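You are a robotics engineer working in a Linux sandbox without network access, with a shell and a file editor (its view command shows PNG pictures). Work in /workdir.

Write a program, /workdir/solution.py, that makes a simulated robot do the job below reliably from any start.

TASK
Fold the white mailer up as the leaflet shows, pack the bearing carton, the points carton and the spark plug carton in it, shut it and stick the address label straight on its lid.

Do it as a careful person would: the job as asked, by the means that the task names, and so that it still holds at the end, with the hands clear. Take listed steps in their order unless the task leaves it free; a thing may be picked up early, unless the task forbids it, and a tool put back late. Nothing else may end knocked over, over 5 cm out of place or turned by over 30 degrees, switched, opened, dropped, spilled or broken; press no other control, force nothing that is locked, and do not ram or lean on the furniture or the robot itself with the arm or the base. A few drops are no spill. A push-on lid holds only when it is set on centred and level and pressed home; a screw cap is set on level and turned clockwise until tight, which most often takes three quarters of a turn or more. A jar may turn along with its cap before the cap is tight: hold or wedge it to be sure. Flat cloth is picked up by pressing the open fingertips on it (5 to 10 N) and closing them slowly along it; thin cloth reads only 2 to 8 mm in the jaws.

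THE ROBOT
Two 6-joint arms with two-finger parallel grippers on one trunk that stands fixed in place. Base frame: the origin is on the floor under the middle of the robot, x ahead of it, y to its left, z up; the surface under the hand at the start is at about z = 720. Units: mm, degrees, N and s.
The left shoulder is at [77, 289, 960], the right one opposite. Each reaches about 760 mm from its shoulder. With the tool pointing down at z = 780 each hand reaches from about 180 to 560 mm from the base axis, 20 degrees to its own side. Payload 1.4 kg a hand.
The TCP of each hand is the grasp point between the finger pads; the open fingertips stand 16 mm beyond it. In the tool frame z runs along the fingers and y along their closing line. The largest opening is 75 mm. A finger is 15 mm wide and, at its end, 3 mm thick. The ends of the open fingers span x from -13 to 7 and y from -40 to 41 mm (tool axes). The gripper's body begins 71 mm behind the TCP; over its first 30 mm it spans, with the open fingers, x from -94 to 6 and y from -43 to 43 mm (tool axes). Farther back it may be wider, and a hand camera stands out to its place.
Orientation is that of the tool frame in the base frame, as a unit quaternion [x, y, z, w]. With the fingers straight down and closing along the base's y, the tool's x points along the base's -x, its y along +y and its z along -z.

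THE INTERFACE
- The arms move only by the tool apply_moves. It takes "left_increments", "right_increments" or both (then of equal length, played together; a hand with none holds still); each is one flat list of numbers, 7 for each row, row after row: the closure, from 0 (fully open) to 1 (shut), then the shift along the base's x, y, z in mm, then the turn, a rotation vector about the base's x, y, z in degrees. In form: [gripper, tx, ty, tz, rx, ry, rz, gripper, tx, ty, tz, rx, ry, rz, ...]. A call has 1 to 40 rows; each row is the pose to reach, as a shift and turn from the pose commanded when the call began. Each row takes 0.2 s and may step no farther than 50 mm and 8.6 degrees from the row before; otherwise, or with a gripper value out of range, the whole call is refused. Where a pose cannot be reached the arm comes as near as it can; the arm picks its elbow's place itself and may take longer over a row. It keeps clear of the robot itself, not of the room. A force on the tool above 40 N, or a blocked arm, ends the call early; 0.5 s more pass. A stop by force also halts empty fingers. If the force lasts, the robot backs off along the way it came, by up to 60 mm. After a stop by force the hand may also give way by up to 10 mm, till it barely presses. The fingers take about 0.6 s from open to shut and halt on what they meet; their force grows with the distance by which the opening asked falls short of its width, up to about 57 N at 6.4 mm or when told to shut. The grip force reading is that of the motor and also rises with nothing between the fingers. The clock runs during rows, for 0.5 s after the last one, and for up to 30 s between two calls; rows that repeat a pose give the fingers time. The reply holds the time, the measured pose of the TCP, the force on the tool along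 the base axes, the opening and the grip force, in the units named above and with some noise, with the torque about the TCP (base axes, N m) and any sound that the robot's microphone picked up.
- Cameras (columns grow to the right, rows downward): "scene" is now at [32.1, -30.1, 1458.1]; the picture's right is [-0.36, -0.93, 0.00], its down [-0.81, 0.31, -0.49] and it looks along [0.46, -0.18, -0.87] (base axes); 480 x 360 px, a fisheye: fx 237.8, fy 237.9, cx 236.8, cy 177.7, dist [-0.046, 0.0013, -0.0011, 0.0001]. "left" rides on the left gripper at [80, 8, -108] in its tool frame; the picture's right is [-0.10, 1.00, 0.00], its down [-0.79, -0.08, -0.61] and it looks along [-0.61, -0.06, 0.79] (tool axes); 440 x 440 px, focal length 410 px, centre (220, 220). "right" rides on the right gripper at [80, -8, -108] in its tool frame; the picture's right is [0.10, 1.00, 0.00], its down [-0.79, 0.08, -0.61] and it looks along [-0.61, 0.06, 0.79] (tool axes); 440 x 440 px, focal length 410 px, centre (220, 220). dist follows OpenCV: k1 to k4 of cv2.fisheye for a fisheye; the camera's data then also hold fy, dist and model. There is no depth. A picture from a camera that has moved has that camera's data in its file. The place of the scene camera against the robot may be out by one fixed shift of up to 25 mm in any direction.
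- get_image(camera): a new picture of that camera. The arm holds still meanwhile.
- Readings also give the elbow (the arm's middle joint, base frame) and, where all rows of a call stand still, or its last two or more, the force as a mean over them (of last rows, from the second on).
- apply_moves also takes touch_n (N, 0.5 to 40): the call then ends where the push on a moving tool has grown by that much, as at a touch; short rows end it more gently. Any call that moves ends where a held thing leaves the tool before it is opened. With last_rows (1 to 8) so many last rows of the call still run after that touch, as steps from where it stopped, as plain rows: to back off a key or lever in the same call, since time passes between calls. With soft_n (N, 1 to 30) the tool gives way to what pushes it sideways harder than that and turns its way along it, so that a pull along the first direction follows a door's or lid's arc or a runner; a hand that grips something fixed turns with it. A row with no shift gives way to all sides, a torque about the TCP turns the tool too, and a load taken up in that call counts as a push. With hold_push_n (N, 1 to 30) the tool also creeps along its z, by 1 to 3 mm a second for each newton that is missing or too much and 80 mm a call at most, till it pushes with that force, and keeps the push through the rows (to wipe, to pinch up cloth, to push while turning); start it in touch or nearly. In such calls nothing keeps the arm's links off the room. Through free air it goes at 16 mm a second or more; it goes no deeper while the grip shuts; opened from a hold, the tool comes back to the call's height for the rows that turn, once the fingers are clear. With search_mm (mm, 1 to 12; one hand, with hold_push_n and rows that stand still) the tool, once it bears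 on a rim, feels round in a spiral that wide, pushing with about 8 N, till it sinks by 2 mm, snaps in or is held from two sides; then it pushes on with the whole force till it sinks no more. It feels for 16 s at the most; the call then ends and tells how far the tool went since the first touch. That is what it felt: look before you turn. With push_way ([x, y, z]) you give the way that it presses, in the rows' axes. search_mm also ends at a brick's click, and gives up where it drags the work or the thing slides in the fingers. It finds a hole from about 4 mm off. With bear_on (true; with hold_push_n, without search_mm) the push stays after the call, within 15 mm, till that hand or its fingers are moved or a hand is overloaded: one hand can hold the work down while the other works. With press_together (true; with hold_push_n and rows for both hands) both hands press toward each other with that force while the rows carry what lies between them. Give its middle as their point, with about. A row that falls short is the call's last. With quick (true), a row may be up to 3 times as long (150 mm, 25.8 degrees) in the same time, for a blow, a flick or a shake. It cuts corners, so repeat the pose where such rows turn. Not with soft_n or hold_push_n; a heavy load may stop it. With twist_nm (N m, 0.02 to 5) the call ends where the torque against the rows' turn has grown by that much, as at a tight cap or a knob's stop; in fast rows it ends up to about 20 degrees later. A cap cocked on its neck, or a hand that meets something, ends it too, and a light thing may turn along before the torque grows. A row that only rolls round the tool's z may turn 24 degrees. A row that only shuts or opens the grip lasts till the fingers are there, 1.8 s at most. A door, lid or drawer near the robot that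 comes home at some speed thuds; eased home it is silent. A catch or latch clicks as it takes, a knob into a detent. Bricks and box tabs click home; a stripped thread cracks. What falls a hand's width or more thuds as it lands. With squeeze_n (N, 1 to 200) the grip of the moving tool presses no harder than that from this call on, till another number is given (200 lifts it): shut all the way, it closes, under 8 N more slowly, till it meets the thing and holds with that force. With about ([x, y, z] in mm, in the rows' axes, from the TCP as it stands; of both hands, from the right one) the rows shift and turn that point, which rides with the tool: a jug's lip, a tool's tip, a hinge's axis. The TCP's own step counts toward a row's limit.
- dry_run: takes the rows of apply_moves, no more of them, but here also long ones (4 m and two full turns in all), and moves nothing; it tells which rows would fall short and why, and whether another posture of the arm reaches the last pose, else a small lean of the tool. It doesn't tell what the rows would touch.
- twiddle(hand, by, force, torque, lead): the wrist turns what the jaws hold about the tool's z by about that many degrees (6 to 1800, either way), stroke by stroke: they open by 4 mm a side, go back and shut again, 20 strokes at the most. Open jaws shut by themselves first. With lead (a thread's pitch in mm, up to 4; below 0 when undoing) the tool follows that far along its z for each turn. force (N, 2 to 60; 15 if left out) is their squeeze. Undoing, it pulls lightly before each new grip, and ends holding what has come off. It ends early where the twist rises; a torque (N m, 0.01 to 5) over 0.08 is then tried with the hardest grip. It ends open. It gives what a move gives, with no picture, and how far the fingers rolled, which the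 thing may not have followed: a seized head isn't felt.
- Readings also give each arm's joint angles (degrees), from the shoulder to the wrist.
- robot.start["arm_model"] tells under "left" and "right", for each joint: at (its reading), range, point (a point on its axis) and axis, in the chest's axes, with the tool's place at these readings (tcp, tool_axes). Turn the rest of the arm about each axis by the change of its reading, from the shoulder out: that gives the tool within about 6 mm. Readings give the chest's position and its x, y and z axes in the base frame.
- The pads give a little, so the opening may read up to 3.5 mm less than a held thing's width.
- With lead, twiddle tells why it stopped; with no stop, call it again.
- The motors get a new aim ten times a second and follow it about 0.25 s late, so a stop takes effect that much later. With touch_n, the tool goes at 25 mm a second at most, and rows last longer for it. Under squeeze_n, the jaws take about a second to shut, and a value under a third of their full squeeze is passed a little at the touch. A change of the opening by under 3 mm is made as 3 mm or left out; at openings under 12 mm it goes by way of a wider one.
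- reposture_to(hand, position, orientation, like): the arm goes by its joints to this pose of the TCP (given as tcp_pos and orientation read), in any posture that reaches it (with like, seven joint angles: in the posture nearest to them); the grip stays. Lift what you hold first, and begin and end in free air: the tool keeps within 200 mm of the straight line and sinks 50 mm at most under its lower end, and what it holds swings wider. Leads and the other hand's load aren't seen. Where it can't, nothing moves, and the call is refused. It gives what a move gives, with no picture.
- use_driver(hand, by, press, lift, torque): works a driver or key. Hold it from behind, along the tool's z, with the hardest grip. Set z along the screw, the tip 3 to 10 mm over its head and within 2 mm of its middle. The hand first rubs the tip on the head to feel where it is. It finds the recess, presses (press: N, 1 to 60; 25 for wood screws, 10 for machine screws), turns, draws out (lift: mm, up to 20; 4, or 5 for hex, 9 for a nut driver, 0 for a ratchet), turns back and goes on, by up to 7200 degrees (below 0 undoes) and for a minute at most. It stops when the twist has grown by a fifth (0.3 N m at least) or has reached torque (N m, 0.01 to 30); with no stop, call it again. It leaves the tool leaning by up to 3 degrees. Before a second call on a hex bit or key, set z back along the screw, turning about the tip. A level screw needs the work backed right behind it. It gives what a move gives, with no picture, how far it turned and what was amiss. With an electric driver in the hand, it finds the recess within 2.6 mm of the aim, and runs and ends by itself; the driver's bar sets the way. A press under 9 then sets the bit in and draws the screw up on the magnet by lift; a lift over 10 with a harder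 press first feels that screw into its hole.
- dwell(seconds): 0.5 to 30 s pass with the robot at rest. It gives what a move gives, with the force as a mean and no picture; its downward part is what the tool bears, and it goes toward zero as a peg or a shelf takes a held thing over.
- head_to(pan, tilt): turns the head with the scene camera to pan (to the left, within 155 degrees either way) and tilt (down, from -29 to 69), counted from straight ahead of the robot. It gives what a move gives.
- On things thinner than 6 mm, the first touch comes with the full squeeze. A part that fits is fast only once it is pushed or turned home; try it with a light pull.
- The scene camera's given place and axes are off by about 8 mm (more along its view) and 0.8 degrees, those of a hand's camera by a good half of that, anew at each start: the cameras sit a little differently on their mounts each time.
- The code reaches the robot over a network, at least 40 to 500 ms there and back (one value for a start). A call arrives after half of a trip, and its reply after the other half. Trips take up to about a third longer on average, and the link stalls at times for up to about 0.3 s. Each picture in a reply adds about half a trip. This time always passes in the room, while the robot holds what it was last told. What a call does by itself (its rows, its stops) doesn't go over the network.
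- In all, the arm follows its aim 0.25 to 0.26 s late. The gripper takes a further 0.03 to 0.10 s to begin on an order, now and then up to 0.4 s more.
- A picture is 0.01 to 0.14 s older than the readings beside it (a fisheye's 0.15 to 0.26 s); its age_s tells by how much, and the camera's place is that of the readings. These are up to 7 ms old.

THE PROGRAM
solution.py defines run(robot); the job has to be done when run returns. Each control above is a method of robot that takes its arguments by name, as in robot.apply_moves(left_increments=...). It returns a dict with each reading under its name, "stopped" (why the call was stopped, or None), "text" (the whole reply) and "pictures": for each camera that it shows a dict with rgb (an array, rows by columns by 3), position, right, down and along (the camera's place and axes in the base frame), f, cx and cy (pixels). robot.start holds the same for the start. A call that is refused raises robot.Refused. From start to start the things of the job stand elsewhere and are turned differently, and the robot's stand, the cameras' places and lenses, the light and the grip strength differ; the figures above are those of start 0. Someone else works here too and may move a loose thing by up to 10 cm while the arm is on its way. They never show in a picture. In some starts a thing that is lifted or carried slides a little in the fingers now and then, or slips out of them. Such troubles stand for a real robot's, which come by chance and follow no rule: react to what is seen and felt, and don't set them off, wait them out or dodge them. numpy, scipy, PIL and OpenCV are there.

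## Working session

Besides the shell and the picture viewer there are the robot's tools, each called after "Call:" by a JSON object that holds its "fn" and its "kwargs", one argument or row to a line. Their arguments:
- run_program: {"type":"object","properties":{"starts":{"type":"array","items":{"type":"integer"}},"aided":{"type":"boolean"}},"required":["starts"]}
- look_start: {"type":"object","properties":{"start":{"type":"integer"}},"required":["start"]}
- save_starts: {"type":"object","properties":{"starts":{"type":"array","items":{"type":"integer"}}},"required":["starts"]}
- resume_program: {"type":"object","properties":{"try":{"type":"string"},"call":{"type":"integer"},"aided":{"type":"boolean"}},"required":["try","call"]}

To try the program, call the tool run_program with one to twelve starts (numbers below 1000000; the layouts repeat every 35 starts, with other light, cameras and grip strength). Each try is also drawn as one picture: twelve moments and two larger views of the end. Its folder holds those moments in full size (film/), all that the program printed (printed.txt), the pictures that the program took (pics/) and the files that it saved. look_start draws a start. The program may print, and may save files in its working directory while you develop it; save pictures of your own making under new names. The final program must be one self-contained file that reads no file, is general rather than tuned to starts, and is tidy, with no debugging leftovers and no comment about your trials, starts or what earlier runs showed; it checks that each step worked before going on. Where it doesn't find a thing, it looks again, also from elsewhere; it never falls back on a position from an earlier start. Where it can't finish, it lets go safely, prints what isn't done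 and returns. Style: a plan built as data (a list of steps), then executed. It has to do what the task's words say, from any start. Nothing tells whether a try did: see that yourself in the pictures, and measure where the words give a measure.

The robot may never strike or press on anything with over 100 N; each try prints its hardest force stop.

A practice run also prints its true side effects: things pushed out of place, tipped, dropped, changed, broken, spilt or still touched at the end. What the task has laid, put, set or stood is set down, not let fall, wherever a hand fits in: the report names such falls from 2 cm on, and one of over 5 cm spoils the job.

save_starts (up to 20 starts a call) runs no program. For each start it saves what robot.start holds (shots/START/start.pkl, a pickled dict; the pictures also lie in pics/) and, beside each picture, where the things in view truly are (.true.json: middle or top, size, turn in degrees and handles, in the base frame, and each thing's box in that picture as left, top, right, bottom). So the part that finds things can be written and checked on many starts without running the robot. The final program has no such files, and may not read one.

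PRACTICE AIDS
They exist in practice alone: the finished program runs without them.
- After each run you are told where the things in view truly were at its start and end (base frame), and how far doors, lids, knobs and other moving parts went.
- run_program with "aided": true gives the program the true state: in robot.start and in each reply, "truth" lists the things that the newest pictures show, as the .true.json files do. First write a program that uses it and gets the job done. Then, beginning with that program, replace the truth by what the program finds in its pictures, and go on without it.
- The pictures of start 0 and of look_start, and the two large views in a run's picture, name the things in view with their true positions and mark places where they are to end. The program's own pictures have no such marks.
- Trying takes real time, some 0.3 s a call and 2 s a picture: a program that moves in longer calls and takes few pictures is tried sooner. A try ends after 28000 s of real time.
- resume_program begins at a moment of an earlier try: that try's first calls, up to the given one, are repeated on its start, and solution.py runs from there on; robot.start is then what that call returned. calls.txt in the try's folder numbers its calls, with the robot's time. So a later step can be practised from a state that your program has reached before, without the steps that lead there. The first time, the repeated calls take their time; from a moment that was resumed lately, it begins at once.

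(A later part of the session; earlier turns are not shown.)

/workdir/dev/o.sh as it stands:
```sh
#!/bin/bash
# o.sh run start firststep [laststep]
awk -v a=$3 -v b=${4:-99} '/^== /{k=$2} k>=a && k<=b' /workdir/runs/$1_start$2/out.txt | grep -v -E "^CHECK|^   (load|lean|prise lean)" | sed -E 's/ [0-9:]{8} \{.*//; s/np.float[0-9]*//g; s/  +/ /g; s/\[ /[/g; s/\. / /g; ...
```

```bash
cd /workdir; cat src/g_lid.py; for s in 80 104 40 42; do echo "##### $s"; W=170 dev/o.sh 108 $s 18 20 | head -40; done
```

```text
# ---------------------------------------------------------------- the lid

LID = 61.5                      # the height of the shut lid
TRAY = {**STANDING, **{side + part: angle for side in ("left ", "right ") for part, angle in (
    ("front ear", 90), ("back ear", 90), ("outer", 90), ("top", 80), ("inner", 100))}}


def hold_side(job, arm):
    """Holds the mailer by its side wall."""
    jaws = lambda height=0: shift(-99.5, -26, 44 + height) @ heading(90, 45, 180)
    job.swing(arm, Way(jaws(70), 40))
    job.confirm()
    job.move(arm, jaws(70), jaws())
    job.rig.settle(arm)
    job.rig.grip(arm, 0, 26)
    job.move(arm, Way(push=(0, 0, -12)))
    job.confirm()

    def release():
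        job.move(arm, SLACK)
        job.rig.grip(arm, 40)
        job.move(arm, jaws(70))
    return release


def at_flap(panel, lid, angle, point, slant, camera, tilt=0):
    """Jaws either side of a flap's plane, at a point of its crease's frame; they point at the crease, but for slant."""
    return crease(panel, {**TRAY, "lid": lid}) @ ry(-angle) @ shift(*point) @ ry(-tilt) @ tool(
        (0, 0, 0), (-cos(slant), sin(slant), 0), (camera * sin(slant), camera * cos(slant), 0))


def turn_flap(job, arm, panel, along, slant, moment, lids):
    """Turns the tuck or a wing in between the fingers, while the lid goes through the given angles."""
    def turned(a, share):
        lid = np.interp(a, (0, 105), lids)
        tip, hinge = at_flap(panel, lid, a, (26, along, 0), slant, 1), crease(panel, {**TRAY, "lid": lid})
        force = 0 * UP if "wing" in panel else rotate(rx(lid), BACK) * (moment + 4 * (lids[0] - lid)) / 120
        torque = -hinge[:3, 1] * moment - np.cross(tip[:3, 3] - apply(hinge, (0, along, 0)), force)
        return Way(tip, 0, share * np.r_[force, torque])

    #@ nm=panel.replace('left',arm.name); K=('lid','tuck','Llidwing','Rlidwing','fW','bW'); base={**job.assume}; job.assume=base; TOUCH.add(nm)
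    start = at_flap(panel, 0, lids[0], (26, along, 0), slant, 1)
    job.swing(arm, Way(start @ shift(z=-80), 50))
    job.move(arm, start)
    job.rig.settle(arm)
    job.move(arm, Way(turned(0, 0).tip, 20), speed=60)
    job.rig.grip(arm, 0)
    #@ brief(job,'pinched',arm,arm.name,*K); job.assume=lambda s:{**base,nm:105*s,'lid':np.interp(s,(0,1),lids)}
    job.follow(arm, *[turned(a, min(1, a / 30)) for a in steps(0, 105, 10)], most=3)
    job.rig.wait(8)
    #@ brief(job,'turned',arm,'scene',*K); job.assume=lambda s:{**base,nm:105-40*s,'lid':np.interp(105-40*s,(0,105),lids)}
    job.move(arm, *[turned(a, (a - 65) / 40) for a in steps(105, 65, 10)])
    #@ job.assume=job.assume(1)
    job.rig.grip(arm, 24)
    job.draw_back(arm, 70)
    #@ brief(job,'let go',arm,'',*K)


def flatten_wing(job, arm):
    """Squeezes a wing that has been turned in flat against the lid, so that it keeps more than a right angle."""
    def beside(x, width):
        """One finger is just behind the lid, with its tip so far out from the wing's crease."""
        return at_flap("left wing", 0, 0, (x, -190, width / 2 - 5), 35, -1)

    def astride(x, width=44):
        return Way(beside(x, width), width, (np.interp(x, (-25, 0, 25, 35), (3.2, 4.5, 1.4, 0)), 0, 0))

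    #@ nm=arm.name+' wing'; K=('lid','tuck','Llidwing','Rlidwing','LWtop','RWtop'); base={**job.assume}; job.assume=base; TOUCH.add(nm); lids=(0,0)
    job.swing(arm, Way(astride(50).tip @ shift(z=-35), 44))
    job.move(arm, astride(50))
    job.rig.settle(arm)
    #@ brief(job,'before',arm,arm.name,*K); job.assume=lambda s:{**base,nm:65+60*s*s,'lid':np.interp(s,(0,.67),lids)}
    job.follow(arm, *map(astride, steps(50, -25, 7)), most=6)
    #@ brief(job,'astride',arm,arm.name,*K); job.assume=None
    job.move(arm, astride(-25, 14), speed=30)
    job.rig.grip(arm, 0)
    job.move(arm, SLACK)
    job.rig.wait(10)
    #@ brief(job,'flat',arm,arm.name,*K)
    job.move(arm, Way(beside(-25, 72), 72), beside(40, 72), speed=50)
    #@ job.assume={**base,nm:103,'lid':lids[1]/2}; brief(job,'flap done',arm,'scene',*K)


def fold_wing(job, arm):
    #@ job.assume={**job.angles}; TOUCH.update([a+b for a in ('left ','right ') for b in ('outer','inner','top','front ear')])
    release = hold_side(job, job.other(arm))
    if job.angles.get(arm.name + " wing", 0) < 45:
        turn_flap(job, arm, "left wing", -205, 33, 160, (0, 0))
        job.angles[arm.name + " wing"] = 65
    flatten_wing(job, arm)
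    job.angles[arm.name + " wing"] = 103
    job.stand_off(arm)
    release()
    job.stand_off(job.other(arm))


def fold_tuck(job, arm):
    #@ job.assume={**job.angles}
    if job.angles.get("tuck", 0) > 40:
        return
    release = hold_side(job, job.other(arm))
    turn_flap(job, arm, "tuck", 65, -14, 280, (15, -28))
    job.angles["tuck"] = 58
    job.stand_off(arm)
    release()
    job.stand_off(job.other(arm))


def shut_lid(job, arm):
    """Brings the lid down with one finger on it, while the other keeps the tuck turned in. That pushes the mailer
    back, so the other hand backs it up."""
    helper = job.other(arm)

    def jaws(lid, point, tilt, slant, width, finger):
        T = at_flap("tuck", lid, 0, (point[0], -24, point[2]), slant, 1, tilt)
        return T @ shift(0, -finger * np.sign(T[:3, 1] @ rotate(rx(lid), -BACK)) * width / 2, 0)

    def push(lid, along, onto):
        return rotate(crease("tuck", {**TRAY, "lid": lid}), (-along, 0, onto))

    def tucking(tuck):
        lid, tilt, slant, width, along, onto = between(tuck, (
            (58, -5, 12, -48, 58, 0, 0), (62, 5, 5, -46, 58, 1.5, 0.4), (70, 13, 0, -42, 58, 3, 0.2), (82, 15, -10, -38, 58, 4.3, 0),
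            (95, 14, -18, -35, 54, 5.5, -0.3), (113, 14, -28, -35, 46, 6.6, -0.6)))
        return Way(jaws(lid, apply(ry(-tuck), (40, 0, -1.4)), tilt, slant, width, 1), width, push(lid, along, onto))

    def astride(lid, along=7.0):
        return Way(jaws(lid, (-30, 0, -1.4), -30, -35, 33, -1), 33, push(lid, along, np.interp(lid, (14, 30), (0, 2.2 - along / 7))),
                   loose=push(lid, 1, 0))

    def pressing(lid, width=66):
        return Way(jaws(lid, (-30, 0, -1.4), -10 - 0.7 * lid, -35, width, -1), width, -3.5 * UP)

    def backing(force=0.0, off=0.0):
        return Way(shift(-26 - off, 68 + off / 2, 46 + off) @ heading(-3, 45, 90), 0, -force * BACK, loose=BACK)

    #@ K=('lid','tuck','Llidwing','Rlidwing','fW','bW'); base={**TRAY,'tuck':58,'left wing':104,'right wing':104}; job.assume={**base,'lid':-5}; TOUCH.update(['lid','front','tuck'])
    if job.setbacks and job.angles["lid"] > 20:
        raise Failed("the lid has sprung back half way, and the tuck isn't in")
    job.swing(helper, backing(off=70))
    job.swing(arm, Way(shift(-50, 0, 25) @ tucking(58).tip, 58))
    job.confirm()
    job.move(arm, shift(z=14) @ tucking(58).tip)
    job.rig.settle(arm)
    #@ brief(job,'before',arm,arm.name,*K)
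    for tuck in (58, 60, 62, 66, *steps(66, 113, 6), 113):
        #@ job.assume={**base,'lid':np.interp(tuck,(58,62,70),(-5,5,14)),'tuck':tuck}
        job.follow(arm, tucking(tuck), most=3)
        #@ brief(job,'t%d'%tuck,arm,arm.name*int(tuck in(62,113)),*K,wait=0)
    job.move(helper, shift(0, 14) @ backing().tip, backing(0.8), speed=80)
    job.rig.grip(arm, 33)
    #@ brief(job,'backed',helper,helper.name,*K); brief(job,'   ',arm,'',wait=0)
    for lid in steps(14, 66, 7):
        #@ job.assume={**base,'lid':lid,'tuck':114}
        way = astride(lid)
        job.rig.follow(job.placed({arm: [way], helper: [backing(max(0.8, way.push[1] - 0.5))]}), most=3)
        #@ brief(job,'a%d'%lid,arm,arm.name*int(lid>65),*K,wait=0)
    job.rig.move(job.placed({arm: [Way(pressing(68, 33).tip, 33, push(68, 2, 3))], helper: [backing(1.0)]}), 60)
    job.move(helper, Way(shift(0, 14) @ backing().tip, push=(0, 0, 0)), backing(off=70))
    #@ brief(job,'turned',arm,arm.name,*K,wait=0)
    for lid in (70, 74, 78, 83, 88, 90):
        #@ job.assume={**base,'lid':lid,'tuck':np.interp(lid,(70,90),(104,90))}
        job.follow(arm, pressing(lid), most=2, speed=50)
        #@ brief(job,'p%d'%lid,arm,arm.name*int(lid==78),*K,wait=0)
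        if (arm.tip - arm.wanted)[2, 3] > 12:
            break
    job.move(arm, SLACK, shift(z=80) @ pressing(lid).tip, speed=40)
    job.angles.update(lid=85, tuck=95)
    job.stand_off(arm, helper)


def press_lid(job, arm):
    """Presses the lid, with the tuck in, right down and gives its creases time to set."""
    job.locate()
    arm, spot = job.nearer(arm), lambda lid: apply(folded("lid", {**TRAY, "lid": lid}), (-24, 218, 0))
    steep = job.downward(arm, spot(80), 0)
    on_lid = lambda lid, height=0: shift(*spot(lid) + height * UP) @ steep
    start = min(job.angles["lid"] - 6, 84)
    job.swing(arm, Way(on_lid(start, 40), 0))
    job.confirm()
    job.move(arm, on_lid(start, 40), on_lid(start))
    job.rig.settle(arm, tries=2)
    job.follow(arm, *[Way(on_lid(lid), push=-4 * UP, loose=UP) for lid in steps(start, 90, 5)], most=2, speed=40)
    job.move(arm, Way(push=-10 * UP))
    job.rig.wait(8)
    #@ brief(job,'home',arm,'','lid','tuck')
    job.move(arm, SLACK, on_lid(90, 60), speed=50)
    job.angles.update(lid=90, tuck=90)
    job.stand_off(arm)


def lid_is_down(least, job, arm):
    """Looks at the lid from the side; tells whether it has come down to an angle."""
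    job.locate(guesses=[{**TRAY, "left wing": 103, "right wing": 103, "lid": lid, "tuck": tuck}
                        for lid, tuck in ((0, 58), (40, 65), (72, 102), (90, 90))])
    helper = job.nearer(job.other(arm))
    job.swing(helper, Way(shift(-150, 0, 120) @ heading(0, 82, 180), OPEN))
    job.angles["lid"] = job.fit(job.look(helper), job.frame, ["lid"])[1]["lid"]
    #@ brief(job,'lid seen at %.0f'%job.angles['lid'],helper,helper.name,'lid','tuck','LWtop','RWtop')
    job.stand_off(helper)
    return job.angles["lid"] > least


##### 80
== 18 fold the tuck in
[1402] at [432 3] -89.6 share 0.89 err [-8.7 0.1 -0.6]
[1405] at [432 5] -89.6 share 0.95 err [-8.6 2.4 -0.6] Lwing=123/103 Lin=96/90 LbE=103/90 Ltop=77/89
[1419] at [432 5] -90.4 share 0.98 err [-8.5 0.2 -0.4] Lwing=123/103 Rin=96/90 LbE=103/90 Ltop=77/90
[1433] pinched r [66 28.8 215.5] F[0.3 -0.1 0.4] w0 g42 fW=90 Llidwing=103 lid=0 Rlidwing=103 tuck=0 [441,5,721] -90
[1446] turned r [66.1 91.8 178.1] F[-0.7 -1 2.1] w0 g42 bW=87 fW=90 Llidwing=103 lid=-11 Rlidwing=103 tuck=0 [441,5,721] -90
[1450] let go r [79.9 12.2 238.9] F[-0.7 1.7 0.1] w24 g0 bW=89 fW=90 Llidwing=103 lid=-1 Rlidwing=103 tuck=0 [441,5,721] -89
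[1458] at [432 6] -89.6 share 0.73 err [-8.8 0.9 -0.6] Lwing=124/103 Rin=96/90 lid=-29 Ltop=77/89 Rtop=76/90 Rwing=136/103 tuck=56
== 19 shut the lid
[1462] at [432 6] -89.5 share 0.72 err [-8.9 0.6 -0.5]
[1466] at [432 6] -89.6 share 0.79 err [-8.8 1.3 -0.6] Lwing=125/103 b=100/89 lid=-25/-1 LbE=103/90 Ltop=76/89 Rwing=138/103 tuck=58/0
[1476] before r [-23.5 68 220.9] F[1.2 -3.6 -1.2] w58 g0 bW=89 fW=90 Llidwing=103 lid=-1 tuck=0 [441,5,721] -89
[1477] t58 r [-18.7 63.3 194.6] F[0.2 1.3 0.7] w58 g0 bW=89 Llidwing=103 lid=-1 tuck=0 [441,5,721] -89
[1478] t60 r [-25.2 54.2 208.2] F[-0.5 3.2 0.4] w58 g0 bW=89 fW=90 Llidwing=103 lid=-1 tuck=0 [441,5,721] -89
[1480] t62 r [-21.1 41.5 193.1] F[-1.3 2.4 -0.1] w58 g0 bW=89 fW=90 Llidwing=103 lid=0 tuck=0 [441,5,721] -89
[1481] t66 r [-21.2 34 192.1] F[-0.8 3.2 0.4] w58 g0 bW=90 fW=90 Llidwing=103 lid=2 tuck=0 [441,5,721] -89
[1482] t71 r [-20 24.3 181.8] F[-1.5 3 -0.1] w58 g0 bW=91 fW=90 Llidwing=103 lid=5 tuck=1 [441,5,721] -89
[1483] t77 r [-18 21.2 174.4] F[0.8 -2.4 0.3] w58 g1 bW=91 fW=90 Llidwing=103 lid=5 tuck=1 [441,5,721] -89
[1484] t83 r [-17.6 25.8 169.7] F[1 -1.8 0.9] w58 g0 bW=91 fW=90 Llidwing=103 lid=3 tuck=1 [441,5,721] -89
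[1485] t89 r [-18.5 30.3 170.9] F[2.3 -2.8 2.7] w55 g0 bW=91 fW=90 Llidwing=103 lid=2 tuck=0 [441,5,721] -89
[1486] t95 r [-17.9 34.3 170.3] F[2.1 -1.9 5.5] w55 g0 bW=91 fW=90 Llidwing=103 lid=0 tuck=0 [441,5,721] -89
[1487] t101 r [-18.1 38.5 172.3] F[3 -0.7 8.1] w51 g0 bW=91 fW=90 Llidwing=103 lid=-1 tuck=-2 [441,5,721] -89
[1488] t107 r [-19.7 46.3 171.8] F[4.5 -2 12.6] w48 g0 bW=90 fW=90 Llidwing=103 lid=-3 tuck=-2 [441,5,722] -89
[1490] t113 r [-20.8 58.3 170.9] F[4.2 -1.2 13.6] w45 g0 bW=90 Llidwing=103 lid=-6 tuck=-2 [441,5,722] -89
[1492] t113 r [-20.6 59.3 172.3] F[3.4 -1.7 14.3] w45 g0 bW=90 Llidwing=103 lid=-7 tuck=-2 [441,5,722] -89
[1496] backed l [-28 68.6 36.2] F[0.1 4.9 -2.1] w0 g41 bW=91 fW=90 Llidwing=103 lid=-5 tuck=-8 [440,5,721] -89
[1496] r [-21.6 58.9 172.6] F[1.9 0.8 16.6] w33 g0 
[1497] a20 r [-20.6 38.3 172.6] F[1.3 1.2 15.9] w33 g0 bW=91 fW=90 Llidwing=103 lid=2 tuck=-5 [440,5,721] -89
[1498] a27 r [-20.3 27.2 170 ] F[2.6 1.1 15.3] w33 g0 bW=91 fW=90 Llidwing=103 lid=8 tuck=-5 [440,5,721] -89
[1499] a33 r [-19.2 19.8 166.5] F[2.8 -1.1 15.5] w33 g0 bW=91 fW=90 Llidwing=103 lid=12 tuck=-2 [440,5,721] -89
[1500] a40 r [-19.2 15.3 163.7] F[4.6 -2.8 18 ] w33 g1 bW=91 fW=90 Llidwing=103 lid=14 tuck=3 [440,5,721] -89
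[1501] a46 r [-18.2 13.1 160.1] F[4.7 -4.1 16.9] w33 g2 bW=91 fW=90 Llidwing=103 lid=17 tuck=8 [440,5,722] -89
[1502] a53 r [-17.8 10.7 157.7] F[5.5 -6.4 17.4] w34 g2 bW=91 fW=90 Llidwing=103 lid=19 tuck=14 [440,5,722] -89
[1503] a59 r [-17.8 12.3 157.1] F[7.3 -5.7 16.3] w34 g3 bW=91 fW=90 Llidwing=103 lid=19 tuck=23 [440,5,722] -89
[1505] a66 r [-19 23.7 159.8] F[5.4 -4.6 16.2] w34 g5 bW=91 fW=90 Llidwing=103 lid=16 tuck=38 [440,5,721] -89
[1508] turned r [-22.2 44 166.9] F[6.6 -3.1 17.9] w34 g4 bW=89 fW=90 Llidwing=103 lid=6 tuck=27 [440,5,722] -89
[1509] p70 r [-25.4 15.2 158.1] F[6.8 -1.5 18.7] w67 g4 bW=89 fW=90 Llidwing=103 lid=12 tuck=19 [440,5,722] -89
[1514] at [394 3] -84.5 share 0.70 err [-8.9 1.3 0.5] Lwing=125/103 Rin=96/90 LbE=103/90 Ltop=76/89 Rtop=76/90 Rwing=138/103
[1514] at [394 1] -84.2 share 0.89 err [-8.7 -1.1 0.8] Rin=100/90 Lin=100/91 Ltop=80/89 Rtop=80/90
[1518] lid seen at 12 l [-151.3 -1.5 120.8] F[-2.1 -1.7 0.7] w75 g0 LWtop=89 lid=10 tuck=14 [403,-5,721] -85
##### 104
== 18 fold the tuck in
[1367] at [435 -1] -89.9 share 0.92 err [-11.1 -0.6 0.1]
[1370] at [434 0] -89.8 share 0.94 err [-11.6 0 0.2] lid=6/-3 LbE=102/90
[1383] at [435 -1] -90.4 share 0.98 err [-11.1 0.2 -0.4] b=83/90 lid=7/-3 LbE=102/90 Ltop=78/84
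[1397] pinched r [67.1 28.5 218.2] F[0.4 -0.5 0.1] w0 g43 fW=90 Llidwing=103 lid=-3 Rlidwing=103 tuck=1 [446,-1,721] -90
[1410] turned r [67.1 92.3 173.8] F[-0.8 -0.9 1.4] w0 g44 fW=90 Llidwing=103 lid=-12 Rlidwing=103 tuck=1 [446,-1,721] -90
[1414] let go r [79.9 12.7 240.5] F[-0.7 1.9 0.3] w24 g0 bW=89 fW=90 Llidwing=103 Rlidwing=103 tuck=1 [446,-1,721] -90
[1422] at [434 -2] -89.4 share 0.85 err [-11.9 -0.7 0.6] lid=-22 Ltop=77/84 Rtop=77/85 tuck=56
== 19 shut the lid
[1426] at [434 -2] -89.5 share 0.85 err [-11.7 -0.8 0.5]
[1430] at [434 -4] -89.5 share 0.84 err [-12.1 -3.2 0.5] lid=-21/-5 LbE=102/90 Ltop=77/84 tuck=55/1
[1440] before r [-23 69.5 223.9] F[-0.4 0.5 -0.8] w58 g0 bW=89 fW=90 Llidwing=103 lid=-5 tuck=1 [446,-1,721] -90
[1441] t58 r [-22.3 65.5 206.3] F[0.1 -1.6 0.7] w58 g0 bW=89 fW=90 Llidwing=103 lid=-5 tuck=1 [446,-1,721] -90
[1442] t60 r [-22.6 51.8 199.5] F[-1 1.6 1.1] w58 g0 bW=89 fW=90 Llidwing=103 lid=-4 tuck=1 [446,-1,721] -90
[1444] t62 r [-20.9 41 195.7] F[-0.9 3.2 -0.4] w58 g0 bW=90 fW=90 Llidwing=103 lid=-1 tuck=1 [446,-1,721] -90
[1445] t66 r [-21 35.4 193.8] F[-1.3 1.9 -0.8] w58 g0 bW=90 fW=90 Llidwing=103 lid=1 tuck=1 [446,-1,721] -90
[1446] t71 r [-21.4 27.3 186.2] F[-1.3 2.7 0 ] w58 g0 bW=91 fW=90 Llidwing=103 lid=4 tuck=1 [446,-1,721] -90
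[1447] t77 r [-21.1 25.2 180.4] F[0.8 -2 0 ] w58 g0 bW=91 fW=90 Llidwing=103 lid=3 tuck=1 [446,-1,721] -90
[1448] t83 r [-19 25.4 172 ] F[0.4 -2 -0.5] w58 g0 bW=91 fW=90 Llidwing=103 lid=3 tuck=1 [446,-1,721] -90
[1449] t89 r [-19.3 29.4 172.6] F[1.8 -1.5 2.6] w55 g0 bW=91 fW=90 Llidwing=103 lid=2 tuck=1 [446,-1,721] -90
[1450] t95 r [-19.8 34.6 172.9] F[2.9 -3.1 5.4] w55 g0 bW=91 fW=90 Llidwing=103 lid=0 tuck=0 [446,-1,721] -90
[1451] t101 r [-20.8 38.2 174.1] F[2.9 -1.8 8.9] w51 g0 bW=91 fW=90 Llidwing=103 lid=-1 tuck=-1 [446,-1,721] -90
[1452] t107 r [-21.7 44.9 175 ] F[3.6 -2 11.5] w48 g0 bW=91 fW=90 Llidwing=103 lid=-3 tuck=-2 [446,-1,721] -90
[1454] t113 r [-23.2 56 174.9] F[2.9 -1.9 13.7] w45 g0 bW=91 Llidwing=103 lid=-6 tuck=-2 [446,-1,721] -90
[1456] t113 r [-23.6 55.9 175.7] F[3.1 -1.5 14.5] w45 g0 bW=91 Llidwing=103 lid=-6 tuck=-2 [446,-1,721] -90
[1460] backed l [-29.1 67.5 32.5] F[0.6 5 -1.2] w0 g39 bW=91 fW=90 Llidwing=103 lid=-4 tuck=-2 [445,-1,721] -89
[1460] r [-24.7 53.8 176.6] F[1 0.3 15.7] w33 g0 
[1461] a20 r [-24.4 37.3 176.2] F[0.2 3.3 14.8] w33 g0 bW=91 fW=90 Llidwing=103 lid=3 tuck=-6 [445,-1,721] -89
[1462] a27 r [-22.9 25.9 171.8] F[0.5 1 15.3] w33 g0 bW=91 fW=90 Llidwing=103 lid=9 tuck=-6 [445,-1,721] -89
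[1463] a33 r [-22.3 16.5 168.1] F[1.6 -1.1 16.7] w33 g0 bW=91 fW=90 Llidwing=103 lid=14 tuck=-4 [445,-1,721] -89
[1464] a40 r [-21.7 9.6 163.9] F[3.5 -3 16.7] w33 g0 bW=91 fW=90 Llidwing=103 lid=17 tuck=1 [445,-1,721] -89
[1465] a46 r [-21.1 8.9 161.5] F[3.7 -5.6 18.4] w33 g1 bW=91 fW=90 Llidwing=103 lid=19 tuck=7 [445,-1,721] -89
[1466] a53 r [-21.1 8.7 159.4] F[5.2 -5.8 17.7] w33 g2 bW=91 fW=90 Llidwing=103 lid=20 tuck=13 [445,-1,722] -89
[1467] a59 r [-21.5 12.4 159.6] F[6.1 -6.3 16.3] w34 g2 bW=91 fW=90 Llidwing=103 lid=19 tuck=25 [445,-1,722] -89
[1469] a66 r [-23.3 23.6 162.9] F[7.1 -5 15.8] w34 g5 bW=91 fW=90 Llidwing=103 lid=16 Rlidwing=103 tuck=41 [445,-1,721] -89
[1472] turned r [-25.6 43.2 169.6] F[6.8 -2.9 17.9] w34 g4 bW=90 fW=90 Llidwing=103 lid=6 tuck=29 [445,-1,722] -89
[1473] p70 r [-29 14.2 161.3] F[6.1 -1.9 18.3] w67 g4 bW=89 fW=90 Llidwing=103 lid=12 tuck=21 [445,-1,722] -89
[1478] at [394 -9] -85.2 share 0.66 err [-11.1 -3.8 -0.2] LbE=102/90 Ltop=77/84 Rtop=76/85
[1478] at [394 -8] -85.2 share 0.93 err [-11.2 -2.8 -0.2]
[1482] lid seen at 4 l [-155.6 -5.7 114.4] F[-2.4 -1.7 0.4] w75 g0 LWtop=84 lid=10 tuck=16 [405,-18,721] -85
##### 40
== 18 fold the tuck in
[1433] at [432 -3] -90.7 share 0.89 err [-6.2 -1.7 -0.7]
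[1436] at [431 -2] -90.7 share 0.94 err [-6.5 -1.4 -0.7] Lin=96/89 LbE=102/90 Ltop=78/90
[1450] at [432 -2] -91.1 share 0.93 err [-6.3 -1.1 -1.1] Rin=96/89 LbE=102/90 Ltop=78/90
[1464] pinched r [68.8 23.4 198.5] F[-0.7 2.1 0.3] w0 g41 fW=90 Llidwing=103 lid=-3 Rlidwing=103 tuck=-1 [438,-1,721] -90
[1477] turned r [66 92.3 177 ] F[-0.7 -1 1.8] w0 g41 bW=87 fW=90 Llidwing=103 lid=-11 Rlidwing=103 tuck=-1 [438,-1,721] -90
[1481] let go r [75.8 13.1 244.4] F[-0.4 1.7 0.8] w24 g0 bW=89 fW=90 Llidwing=103 lid=-4 Rlidwing=103 tuck=-1 [438,-1,722] -90
[1489] at [431 -3] -90.1 share 0.86 err [-6.8 -2 -0.1] Rin=96/89 Lin=96/90 lid=-36 Ltop=78/90 Rtop=76/90 tuck=47
== 19 shut the lid
[1493] at [432 -2] -90.6 share 0.87 err [-6.4 -1.3 -0.6]
[1497] at [431 -3] -90.4 share 0.88 err [-7 -1.5 -0.4] Lin=96/90 b=105/89 lid=-36/-3 LbE=102/90 Ltop=78/90 tuck=47/-1
[1507] before r [-22.3 69.4 222.2] F[-0.6 -0.5 -0.8] w58 g0 bW=89 fW=90 Llidwing=103 lid=-3 tuck=-1 [438,-1,721] -90
[1508] t58 r [-23.7 66.7 210.6] F[0 -1.1 1.1] w58 g0 bW=89 fW=90 Llidwing=103 lid=-3 tuck=-1 [438,-1,721] -90
[1509] t60 r [-21.6 50.8 197.2] F[-1.9 2.1 0.1] w58 g0 bW=89 fW=90 Llidwing=103 lid=-3 tuck=-1 [438,-1,721] -90
[1511] t62 r [-20.9 41.8 196.6] F[-1.4 3.6 0.4] w58 g0 bW=90 Llidwing=103 lid=0 tuck=0 [438,-1,721] -90
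[1512] t66 r [-21.2 34.7 193.8] F[-1.6 4.2 0.9] w58 g0 bW=90 Llidwing=103 lid=2 tuck=0 [438,-1,721] -90
[1513] t71 r [-22.4 26.9 186.5] F[-1 3.7 0 ] w58 g1 bW=91 Llidwing=103 lid=4 tuck=1 [438,-1,721] -90
[1514] t77 r [-21.7 25.8 181.1] F[0.9 -2.1 0.2] w58 g0 bW=91 Llidwing=103 lid=3 tuck=1 [438,-1,721] -90
[1515] t83 r [-19.9 26.8 173 ] F[1.1 -1.6 -0.7] w58 g0 bW=91 Llidwing=103 lid=3 tuck=1 [438,-1,721] -90
[1516] t89 r [-19.7 30.2 173.3] F[1.5 -2.7 2.8] w55 g1 bW=91 Llidwing=103 lid=2 tuck=1 [438,-1,721] -90
[1517] t95 r [-21.6 34.1 173.9] F[2.2 -2.4 4.7] w55 g0 bW=91 Llidwing=103 lid=0 tuck=0 [438,-1,721] -90
[1518] t101 r [-21.5 37.8 174.3] F[2.1 -1.6 8.3] w51 g0 bW=91 Llidwing=103 lid=-1 tuck=-2 [438,-1,721] -90
[1519] t107 r [-22.8 43.4 174.3] F[2.6 -1.8 11.9] w48 g0 bW=91 Llidwing=103 lid=-2 tuck=-3 [438,-1,721] -90
[1521] t113 r [-23.6 55.5 175 ] F[1.9 -1.7 14 ] w45 g0 bW=91 Llidwing=103 lid=-6 tuck=-2 [438,0,722] -90
[1523] t113 r [-23.9 55.3 175.3] F[1.7 -1.8 13.9] w45 g0 bW=91 Llidwing=103 lid=-6 tuck=-2 [438,0,722] -90
[1527] backed l [-27.1 70.1 35.8] F[0.8 4.3 -1 ] w0 g41 bW=91 Llidwing=103 lid=-4 Rlidwing=103 tuck=-2 [438,-1,721] -90
[1527] r [-23.6 53.7 175.2] F[1.6 -1.7 14.2] w33 g0 
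[1528] a20 r [-24.6 38.4 175.9] F[0.6 2.8 15.1] w33 g0 bW=91 Llidwing=103 lid=3 Rlidwing=103 tuck=-7 [438,-1,721] -90
[1529] a27 r [-24.2 25.7 172.9] F[1.7 0.3 15.3] w33 g0 bW=91 Llidwing=103 lid=10 Rlidwing=103 tuck=-7 [437,-1,721] -90
[1530] a33 r [-23.4 16.9 168.2] F[1.2 -1.5 16.9] w33 g0 bW=91 Llidwing=103 lid=14 Rlidwing=103 tuck=-5 [437,-1,721] -90
[1531] a40 r [-23.2 10.5 164.6] F[2.7 -2.6 17 ] w33 g1 bW=91 Llidwing=103 lid=17 Rlidwing=103 tuck=0 [437,-1,721] -90
[1532] a46 r [-22.2 4.8 159.5] F[3.5 -5 17.8] w33 g1 bW=91 Llidwing=103 lid=21 Rlidwing=103 tuck=4 [437,0,722] -90
[1533] a53 r [-22 4.8 157.6] F[4.6 -6.9 18.5] w33 g2 bW=91 Llidwing=103 lid=22 Rlidwing=103 tuck=11 [438,0,722] -90
[1534] a59 r [-22 13.2 158.5] F[7.9 -7.5 18.5] w34 g3 bW=91 Llidwing=103 lid=20 Rlidwing=103 tuck=24 [438,0,722] -90
[1536] a66 r [-23 21.1 160.3] F[7.4 -6.2 16.7] w34 g5 bW=91 fW=90 Llidwing=103 lid=18 Rlidwing=103 tuck=38 [438,0,722] -90
[1539] turned r [-25.6 39.9 168 ] F[6.7 -4.1 18 ] w34 g3 bW=89 Llidwing=103 lid=12 Rlidwing=103 tuck=25 [438,0,724] -90 tilt 2
[1540] p70 r [-30 10.8 160.7] F[7.8 -3 18.9] w66 g2 bW=89 fW=90 Llidwing=103 lid=15 Rlidwing=103 tuck=18 [438,0,722] -90
[1545] at [397 -5] -87.6 share 0.64 err [-5.9 -1.7 0.4] Rin=96/89 Lin=96/90 LbE=102/90 Ltop=78/90 Rtop=76/90
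[1545] at [396 -4] -87.6 share 0.94 err [-6.7 -1.3 0.4] Rin=100/89 Lin=100/90 Ltop=80/90 Rtop=80/90
[1549] lid seen at 14 l [-150.8 0.2 119 ] F[-2.3 -2 0.6] w75 g0 LWtop=90 lid=12 RWtop=90 tuck=15 [403,-10,721] -88
##### 42
== 18 fold the tuck in
[1375] at [437 -1] -90.7 share 0.94 err [2.9 3.7 0.3]
[1378] at [437 -1] -90.7 share 0.94 err [3 3.6 0.3] f=103/90 b=81/90 lid=13/-0 LbE=105/90 Ltop=79/89
[1392] at [437 -2] -91.0 share 0.94 err [3.3 4.3 0 ] f=103/90 b=81/90 lid=12/-0 LbE=105/90 Ltop=79/89
[1406] pinched r [66.3 25.9 214.9] F[-0.3 0.7 0.5] w0 g41 fW=90 Llidwing=103 lid=0 Rlidwing=103 tuck=1 [435,-5,721] -91
[1419] turned r [66.8 90.3 173.5] F[-0.8 -1.3 1.6] w0 g42 fW=90 Llidwing=103 lid=-10 Rlidwing=103 tuck=1 [435,-5,721] -91
[1423] let go r [81 7.5 238.1] F[-0.9 1.6 0.9] w24 g0 bW=89 fW=90 Llidwing=103 lid=-1 Rlidwing=103 tuck=0 [435,-5,721] -91
[1431] at [437 -2] -90.5 share 0.93 err [2 3.4 0.5] lid=-29 Ltop=79/88 Rtop=77/89 tuck=34
Trouble as I tried to fold the tuck in: the tuck stands at 34 degrees.
[1435] trouble l [-369.7 -109.8 190.3] F[0.4 -0.4 -0.8] w40 r [371.9 -107.9 188.6] F[-0.4 -0.1 -0.5] w24 | bW=89 fW=90 LinW=91 LWtop=88 lid=-1 RinW=90 RWtop=89 tuck=0 | [
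[1447] at [437 -2] -90.5 share 0.85 err [2 3.3 0.5] lid=-23 tuck=26
[1447] at [437 -2] -90.6 share 0.97 err [1.9 3.3 0.4]
[1450] at [437 -1] -90.6 share 0.95 err [1.9 3.7 0.4] f=105/90 b=99/89 lid=-21/-1 Rtop=76/89 tuck=19/0
[1464] at [437 0] -91.0 share 0.95 err [3.1 4 0 ] f=105/90 b=100/89 lid=-21/-1 Rtop=76/89 tuck=17/0
[1478] pinched r [76.9 43.7 231.9] F[2.6 0.6 6.8] w0 g42 bW=90 fW=90 Llidwing=103 lid=5 Rlidwing=103 tuck=1 [434,-4,721] -91
[1491] turned r [66.7 90.3 173.8] F[-0.6 -1.4 1.7] w0 g42 bW=87 fW=90 Llidwing=103 lid=-10 Rlidwing=103 tuck=1 [434,-4,721] -91
[1495] let go r [80.3 7.6 236.7] F[-0.3 1.1 -0.1] w24 g0 bW=89 fW=90 Llidwing=103 lid=-1 Rlidwing=103 tuck=1 [434,-4,722] -91
[1503] at [437 -0] -90.6 share 0.83 err [2.7 3.5 0.4] lid=-44 LbE=105/90 Ltop=78/87 Rtop=76/89 tuck=34/1
Trouble as I tried to fold the tuck in: the tuck stands at 34 degrees.
[1507] trouble l [-371 -110.7 191.2] F[0.3 0.5 -0.8] w40 r [371.2 -109 188.2] F[0.1 -0.2 -0.9] w24 | bW=89 fW=90 LinW=92 LWtop=87 lid=-1 RinW=90 RWtop=89 tuck=1 | [434, -
[1519] at [437 -0] -90.6 share 0.87 err [2.8 3.7 0.4] lid=-25 tuck=20
[1519] at [437 -0] -90.6 share 0.87 err [2.8 3.5 0.4]
[1522] at [437 -0] -90.6 share 0.93 err [2.7 3.9 0.4] f=108/90 b=98/89 lid=-21/-1 Rtop=76/89 tuck=23/1
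[1535] at [437 0] -91.1 share 0.92 err [3.3 4.4 -0.1] f=108/89 b=100/89 lid=-20/-1 Rtop=75/89 tuck=18/1
[1549] pinched r [69.5 17.4 193.4] F[-0.5 0.9 -0.2] w0 g40 bW=89 fW=89 lid=-1 Rlidwing=103 tuck=-2 [434,-3,721] -91
[1562] turned r [65.4 90.8 173.8] F[-1 -1.3 1.5] w0 g39 bW=87 fW=90 lid=-11 Rlidwing=103 tuck=-2 [433,-3,721] -91
[1566] let go r [81 8.7 238.2] F[-0.6 1.5 1 ] w24 g0 bW=89 fW=90 lid=-1 Rlidwing=103 tuck=-1 [433,-3,721] -91
[1574] at [437 1] -90.5 share 0.81 err [3.8 3.6 0.5] f=109/90 lid=-41 LbE=105/90 Ltop=78/86 Rtop=75/89 Rwing=111/103 tuck=53/-1
== 19 shut the lid
[1578] at [437 0] -90.6 share 0.80 err [3.6 3.2 0.4]
[1582] at [437 -1] -90.5 share 0.90 err [3.6 2.1 0.5] f=110/90 b=103/89 lid=-42/-1 LbE=105/90 Ltop=78/86 Rtop=75/89 Rwing=112/103 tuck=51/-1
[1592] before r [-22.1 65.5 218.1] F[0 -2.7 -0.5] w58 g0 bW=89 fW=90 Llidwing=103 lid=-1 tuck=-1 [433,-3,721] -91
[1593] t58 r [-20.8 60.3 194.4] F[-0.2 0.7 0.5] w58 g0 bW=89 fW=90 Llidwing=103 lid=-1 tuck=-1 [433,-3,721] -91
[1594] t60 r [-24.8 57 211.8] F[-1.4 2.9 0.7] w58 g0 bW=89 fW=90 Llidwing=103 lid=-1 tuck=-1 [433,-3,721] -91
[1596] t62 r [-20.1 41.4 195 ] F[-0.9 2.3 0.8] w58 g0 bW=89 fW=90 Llidwing=103 lid=0 tuck=-1 [433,-3,721] -91
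[1597] t66 r [-21.7 34.5 193 ] F[-1.3 2 -0.7] w58 g0 bW=90 fW=90 Llidwing=103 lid=2 tuck=0 [433,-3,721] -91
[1598] t71 r [-21.5 25.9 184.7] F[-1.6 3.2 0.2] w58 g0 bW=90 fW=90 Llidwing=103 lid=5 tuck=0 [433,-3,721] -91
[1599] t77 r [-19.2 21.9 174.1] F[1.5 -1.7 0.1] w58 g0 bW=91 fW=90 Llidwing=103 lid=5 tuck=1 [433,-3,721] -91
[1600] t83 r [-17.9 23.8 168.8] F[1 -2.9 0.7] w58 g0 bW=91 fW=90 Llidwing=103 lid=4 tuck=1 [433,-3,721] -91
[1601] t89 r [-18.4 28.2 170.1] F[1.5 -2.8 2.9] w55 g0 bW=91 fW=90 Llidwing=103 lid=2 tuck=0 [433,-3,721] -91
```

```bash
cd /workdir; for d in runs/105_* runs/108_*; do r=${d#runs/}; echo -n "$r "; W=150 dev/o.sh ${r%%_*} ${r##*start} 18 18 | grep -m1 pinched || echo; done; for s in 80 37; do n=$(W=150 dev/o.sh 108 $s 18 18 | grep -m1 pinched | sed 's/\].*//; s/\[//'); awk -v n=$n '$1>n-16 && $1<=n+2' runs/108_start$s/moves.txt | cut -c1-170; echo; done; ls runs/108_start80/s_14*
```

```text
105_start35 [1519] pinched r [66.7 27.3 200.2] F[-1 3.6 1 ] w2 g57 fW=90 Llidwing=103 lid=12 Rlidwing=103 tuck=3 [435,3,721] -90
105_start45 
105_start46 [1389] pinched r [67.3 28.6 201.5] F[-0.8 2.8 0.7] w2 g51 bW=91 fW=89 Llidwing=103 lid=11 Rlidwing=103 tuck=3 [427,-7,721] -91
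105_start50 [1309] pinched r [67.2 29.4 202.1] F[-0.5 2.7 0.4] w2 g53 fW=90 Llidwing=103 lid=10 Rlidwing=103 tuck=4 [435,-2,721] -90
105_start52 
105_start58 [1417] pinched r [69.9 28.3 197.8] F[-0.5 3.2 0.8] w2 g56 fW=90 Llidwing=103 lid=11 Rlidwing=103 tuck=3 [438,3,722] -89
105_start61 [1602] pinched r [67.2 28.1 198.1] F[-1.3 3.4 1 ] w2 g55 fW=90 Llidwing=103 lid=11 Rlidwing=103 tuck=3 [442,14,721] -90
105_start62 [1473] pinched r [66 28.7 199.1] F[-0.7 3.3 0.1] w2 g57 fW=90 Llidwing=103 lid=11 Rlidwing=103 tuck=3 [432,-3,722] -89
105_start64 [1357] pinched r [76.2 23.4 191.7] F[-1.1 2.9 0.7] w2 g57 fW=90 Llidwing=103 lid=12 Rlidwing=103 tuck=4 [428,4,721] -89
105_start65 [1277] pinched r [72.8 26.1 194.5] F[0.2 2.8 0.2] w2 g60 fW=90 Llidwing=103 lid=12 Rlidwing=103 tuck=3 [437,2,722] -90
105_start66 [1329] pinched r [67.4 29.7 200.1] F[0 2.3 -0.1] w2 g60 bW=91 fW=90 Llidwing=103 lid=10 Rlidwing=103 tuck=4 [431,2,722] -89
105_start69 
108_start104 [1397] pinched r [67.1 28.5 218.2] F[0.4 -0.5 0.1] w0 g43 fW=90 Llidwing=103 lid=-3 Rlidwing=103 tuck=1 [446,-1,721] -90
108_start36 [1669] pinched r [72.4 26.5 194.7] F[0.3 2.7 0.4] w2 g51 fW=90 Llidwing=103 lid=12 Rlidwing=103 tuck=3 [438,24,722] -90
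108_start37 [1378] pinched r [67.3 28.5 202.5] F[-0.9 2.9 1.2] w2 g52 bW=91 fW=90 Llidwing=103 lid=10 Rlidwing=103 tuck=4 [440,-8,721] -91
108_start38 [1610] pinched r [67.4 29.4 201.6] F[0 2.8 0.7] w2 g56 bW=91 fW=90 Llidwing=103 lid=11 Rlidwing=103 tuck=3 [436,-1,722] -90
108_start39 [1497] pinched r [70.8 25.2 194.2] F[-0.6 3.5 0.2] w2 g50 bW=91 fW=90 Llidwing=103 lid=12 Rlidwing=103 tuck=2 [447,11,722] -89
108_start40 [1464] pinched r [68.8 23.4 198.5] F[-0.7 2.1 0.3] w0 g41 fW=90 Llidwing=103 lid=-3 Rlidwing=103 tuck=-1 [438,-1,721] -90
108_start41 [1599] pinched r [67.9 28.6 201.7] F[-0.9 3 1 ] w2 g53 fW=90 Llidwing=103 lid=11 Rlidwing=103 tuck=3 [431,32,722] -92
108_start42 [1406] pinched r [66.3 25.9 214.9] F[-0.3 0.7 0.5] w0 g41 fW=90 Llidwing=103 lid=0 Rlidwing=103 tuck=1 [435,-5,721] -91
108_start43 [1556] pinched r [68.4 28.2 201.6] F[-0.4 3.1 0.6] w2 g59 fW=90 Llidwing=103 lid=10 Rlidwing=103 tuck=4 [441,-4,721] -92
108_start44 [1434] pinched r [71.9 26.7 199.7] F[-0.1 2.7 0.9] w2 g52 fW=90 Llidwing=103 lid=11 Rlidwing=103 tuck=4 [424,4,722] -90
108_start80 [1433] pinched r [66 28.8 215.5] F[0.3 -0.1 0.4] w0 g42 fW=90 Llidwing=103 lid=0 Rlidwing=103 tuck=0 [441,5,721] -90
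108_start87 [1358] pinched r [68 27.2 200.5] F[-0.1 2.8 -0.1] w2 g57 fW=90 Llidwing=103 lid=11 Rlidwing=103 tuck=3 [447,-5,721] -89
1420 r want[ 84.  35. 282.] miss[ 3. -4. -6.] push[0. 0. 0.] w50 g0 dq[ 0.  3. -4.  3. -1. -1.]
1421 r want[ 65.  55. 207.] miss[13.  6. 14.] push[0. 0. 0.] w50 g1 dq[ 0.  3. -0.  0. -3.  1.]
1430 r want[ 65.  24. 203.] miss[12. 22. 25.] push[0. 0. 0.] w21 g2 dq[ 1.  1.  1.  2. -4.  1.]
1434 r want[ 65.  29. 204.] miss[  3.  -1. -14.] push[-0.4  0.9 -1.8] w0 g41 dq[-0. -1. -1. -0. -0. -1.]
1435 r want[ 65.  35. 205.] miss[-1.  8.  2.] push[-0.4  1.   0.5] w0 g41 dq[-0. -1. -1. -0. -0. -1.]

1365 r want[ 84.  35. 282.] miss[-2. -3. -1.] push[0. 0. 0.] w51 g0 dq[ 0.  1. -1.  0. -0. -1.]
1366 r want[ 65.  55. 207.] miss[ 9.  4. 18.] push[0. 0. 0.] w51 g0 dq[ 0.  3.  1. -1. -2.  0.]
1375 r want[ 65.  24. 203.] miss[ 2.  5. -1.] push[0. 0. 0.] w20 g0 dq[ 1. -2.  1. -1.  0.  1.]
1379 r want[ 65.  29. 204.] miss[ 2. -1. -1.] push[-0.2  0.1  0.6] w2 g52 dq[ 0. -2.  1. -3.  1. -1.]
1380 r want[ 65.  35. 205.] miss[ 2. -3. -2.] push[-0.4  1.1  0.7] w2 g51 dq[ 0. -2.  1. -5.  2. -1.]

runs/108_start80/s_1433_pinched_right.png
runs/108_start80/s_1446_turned_scene.png
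runs/108_start80/s_1476_before_right.png
runs/108_start80/s_1480_t62_right.png
runs/108_start80/s_1490_t113_right.png
runs/108_start80/s_1492_t113_right.png
runs/108_start80/s_1496_backed_left.png
```

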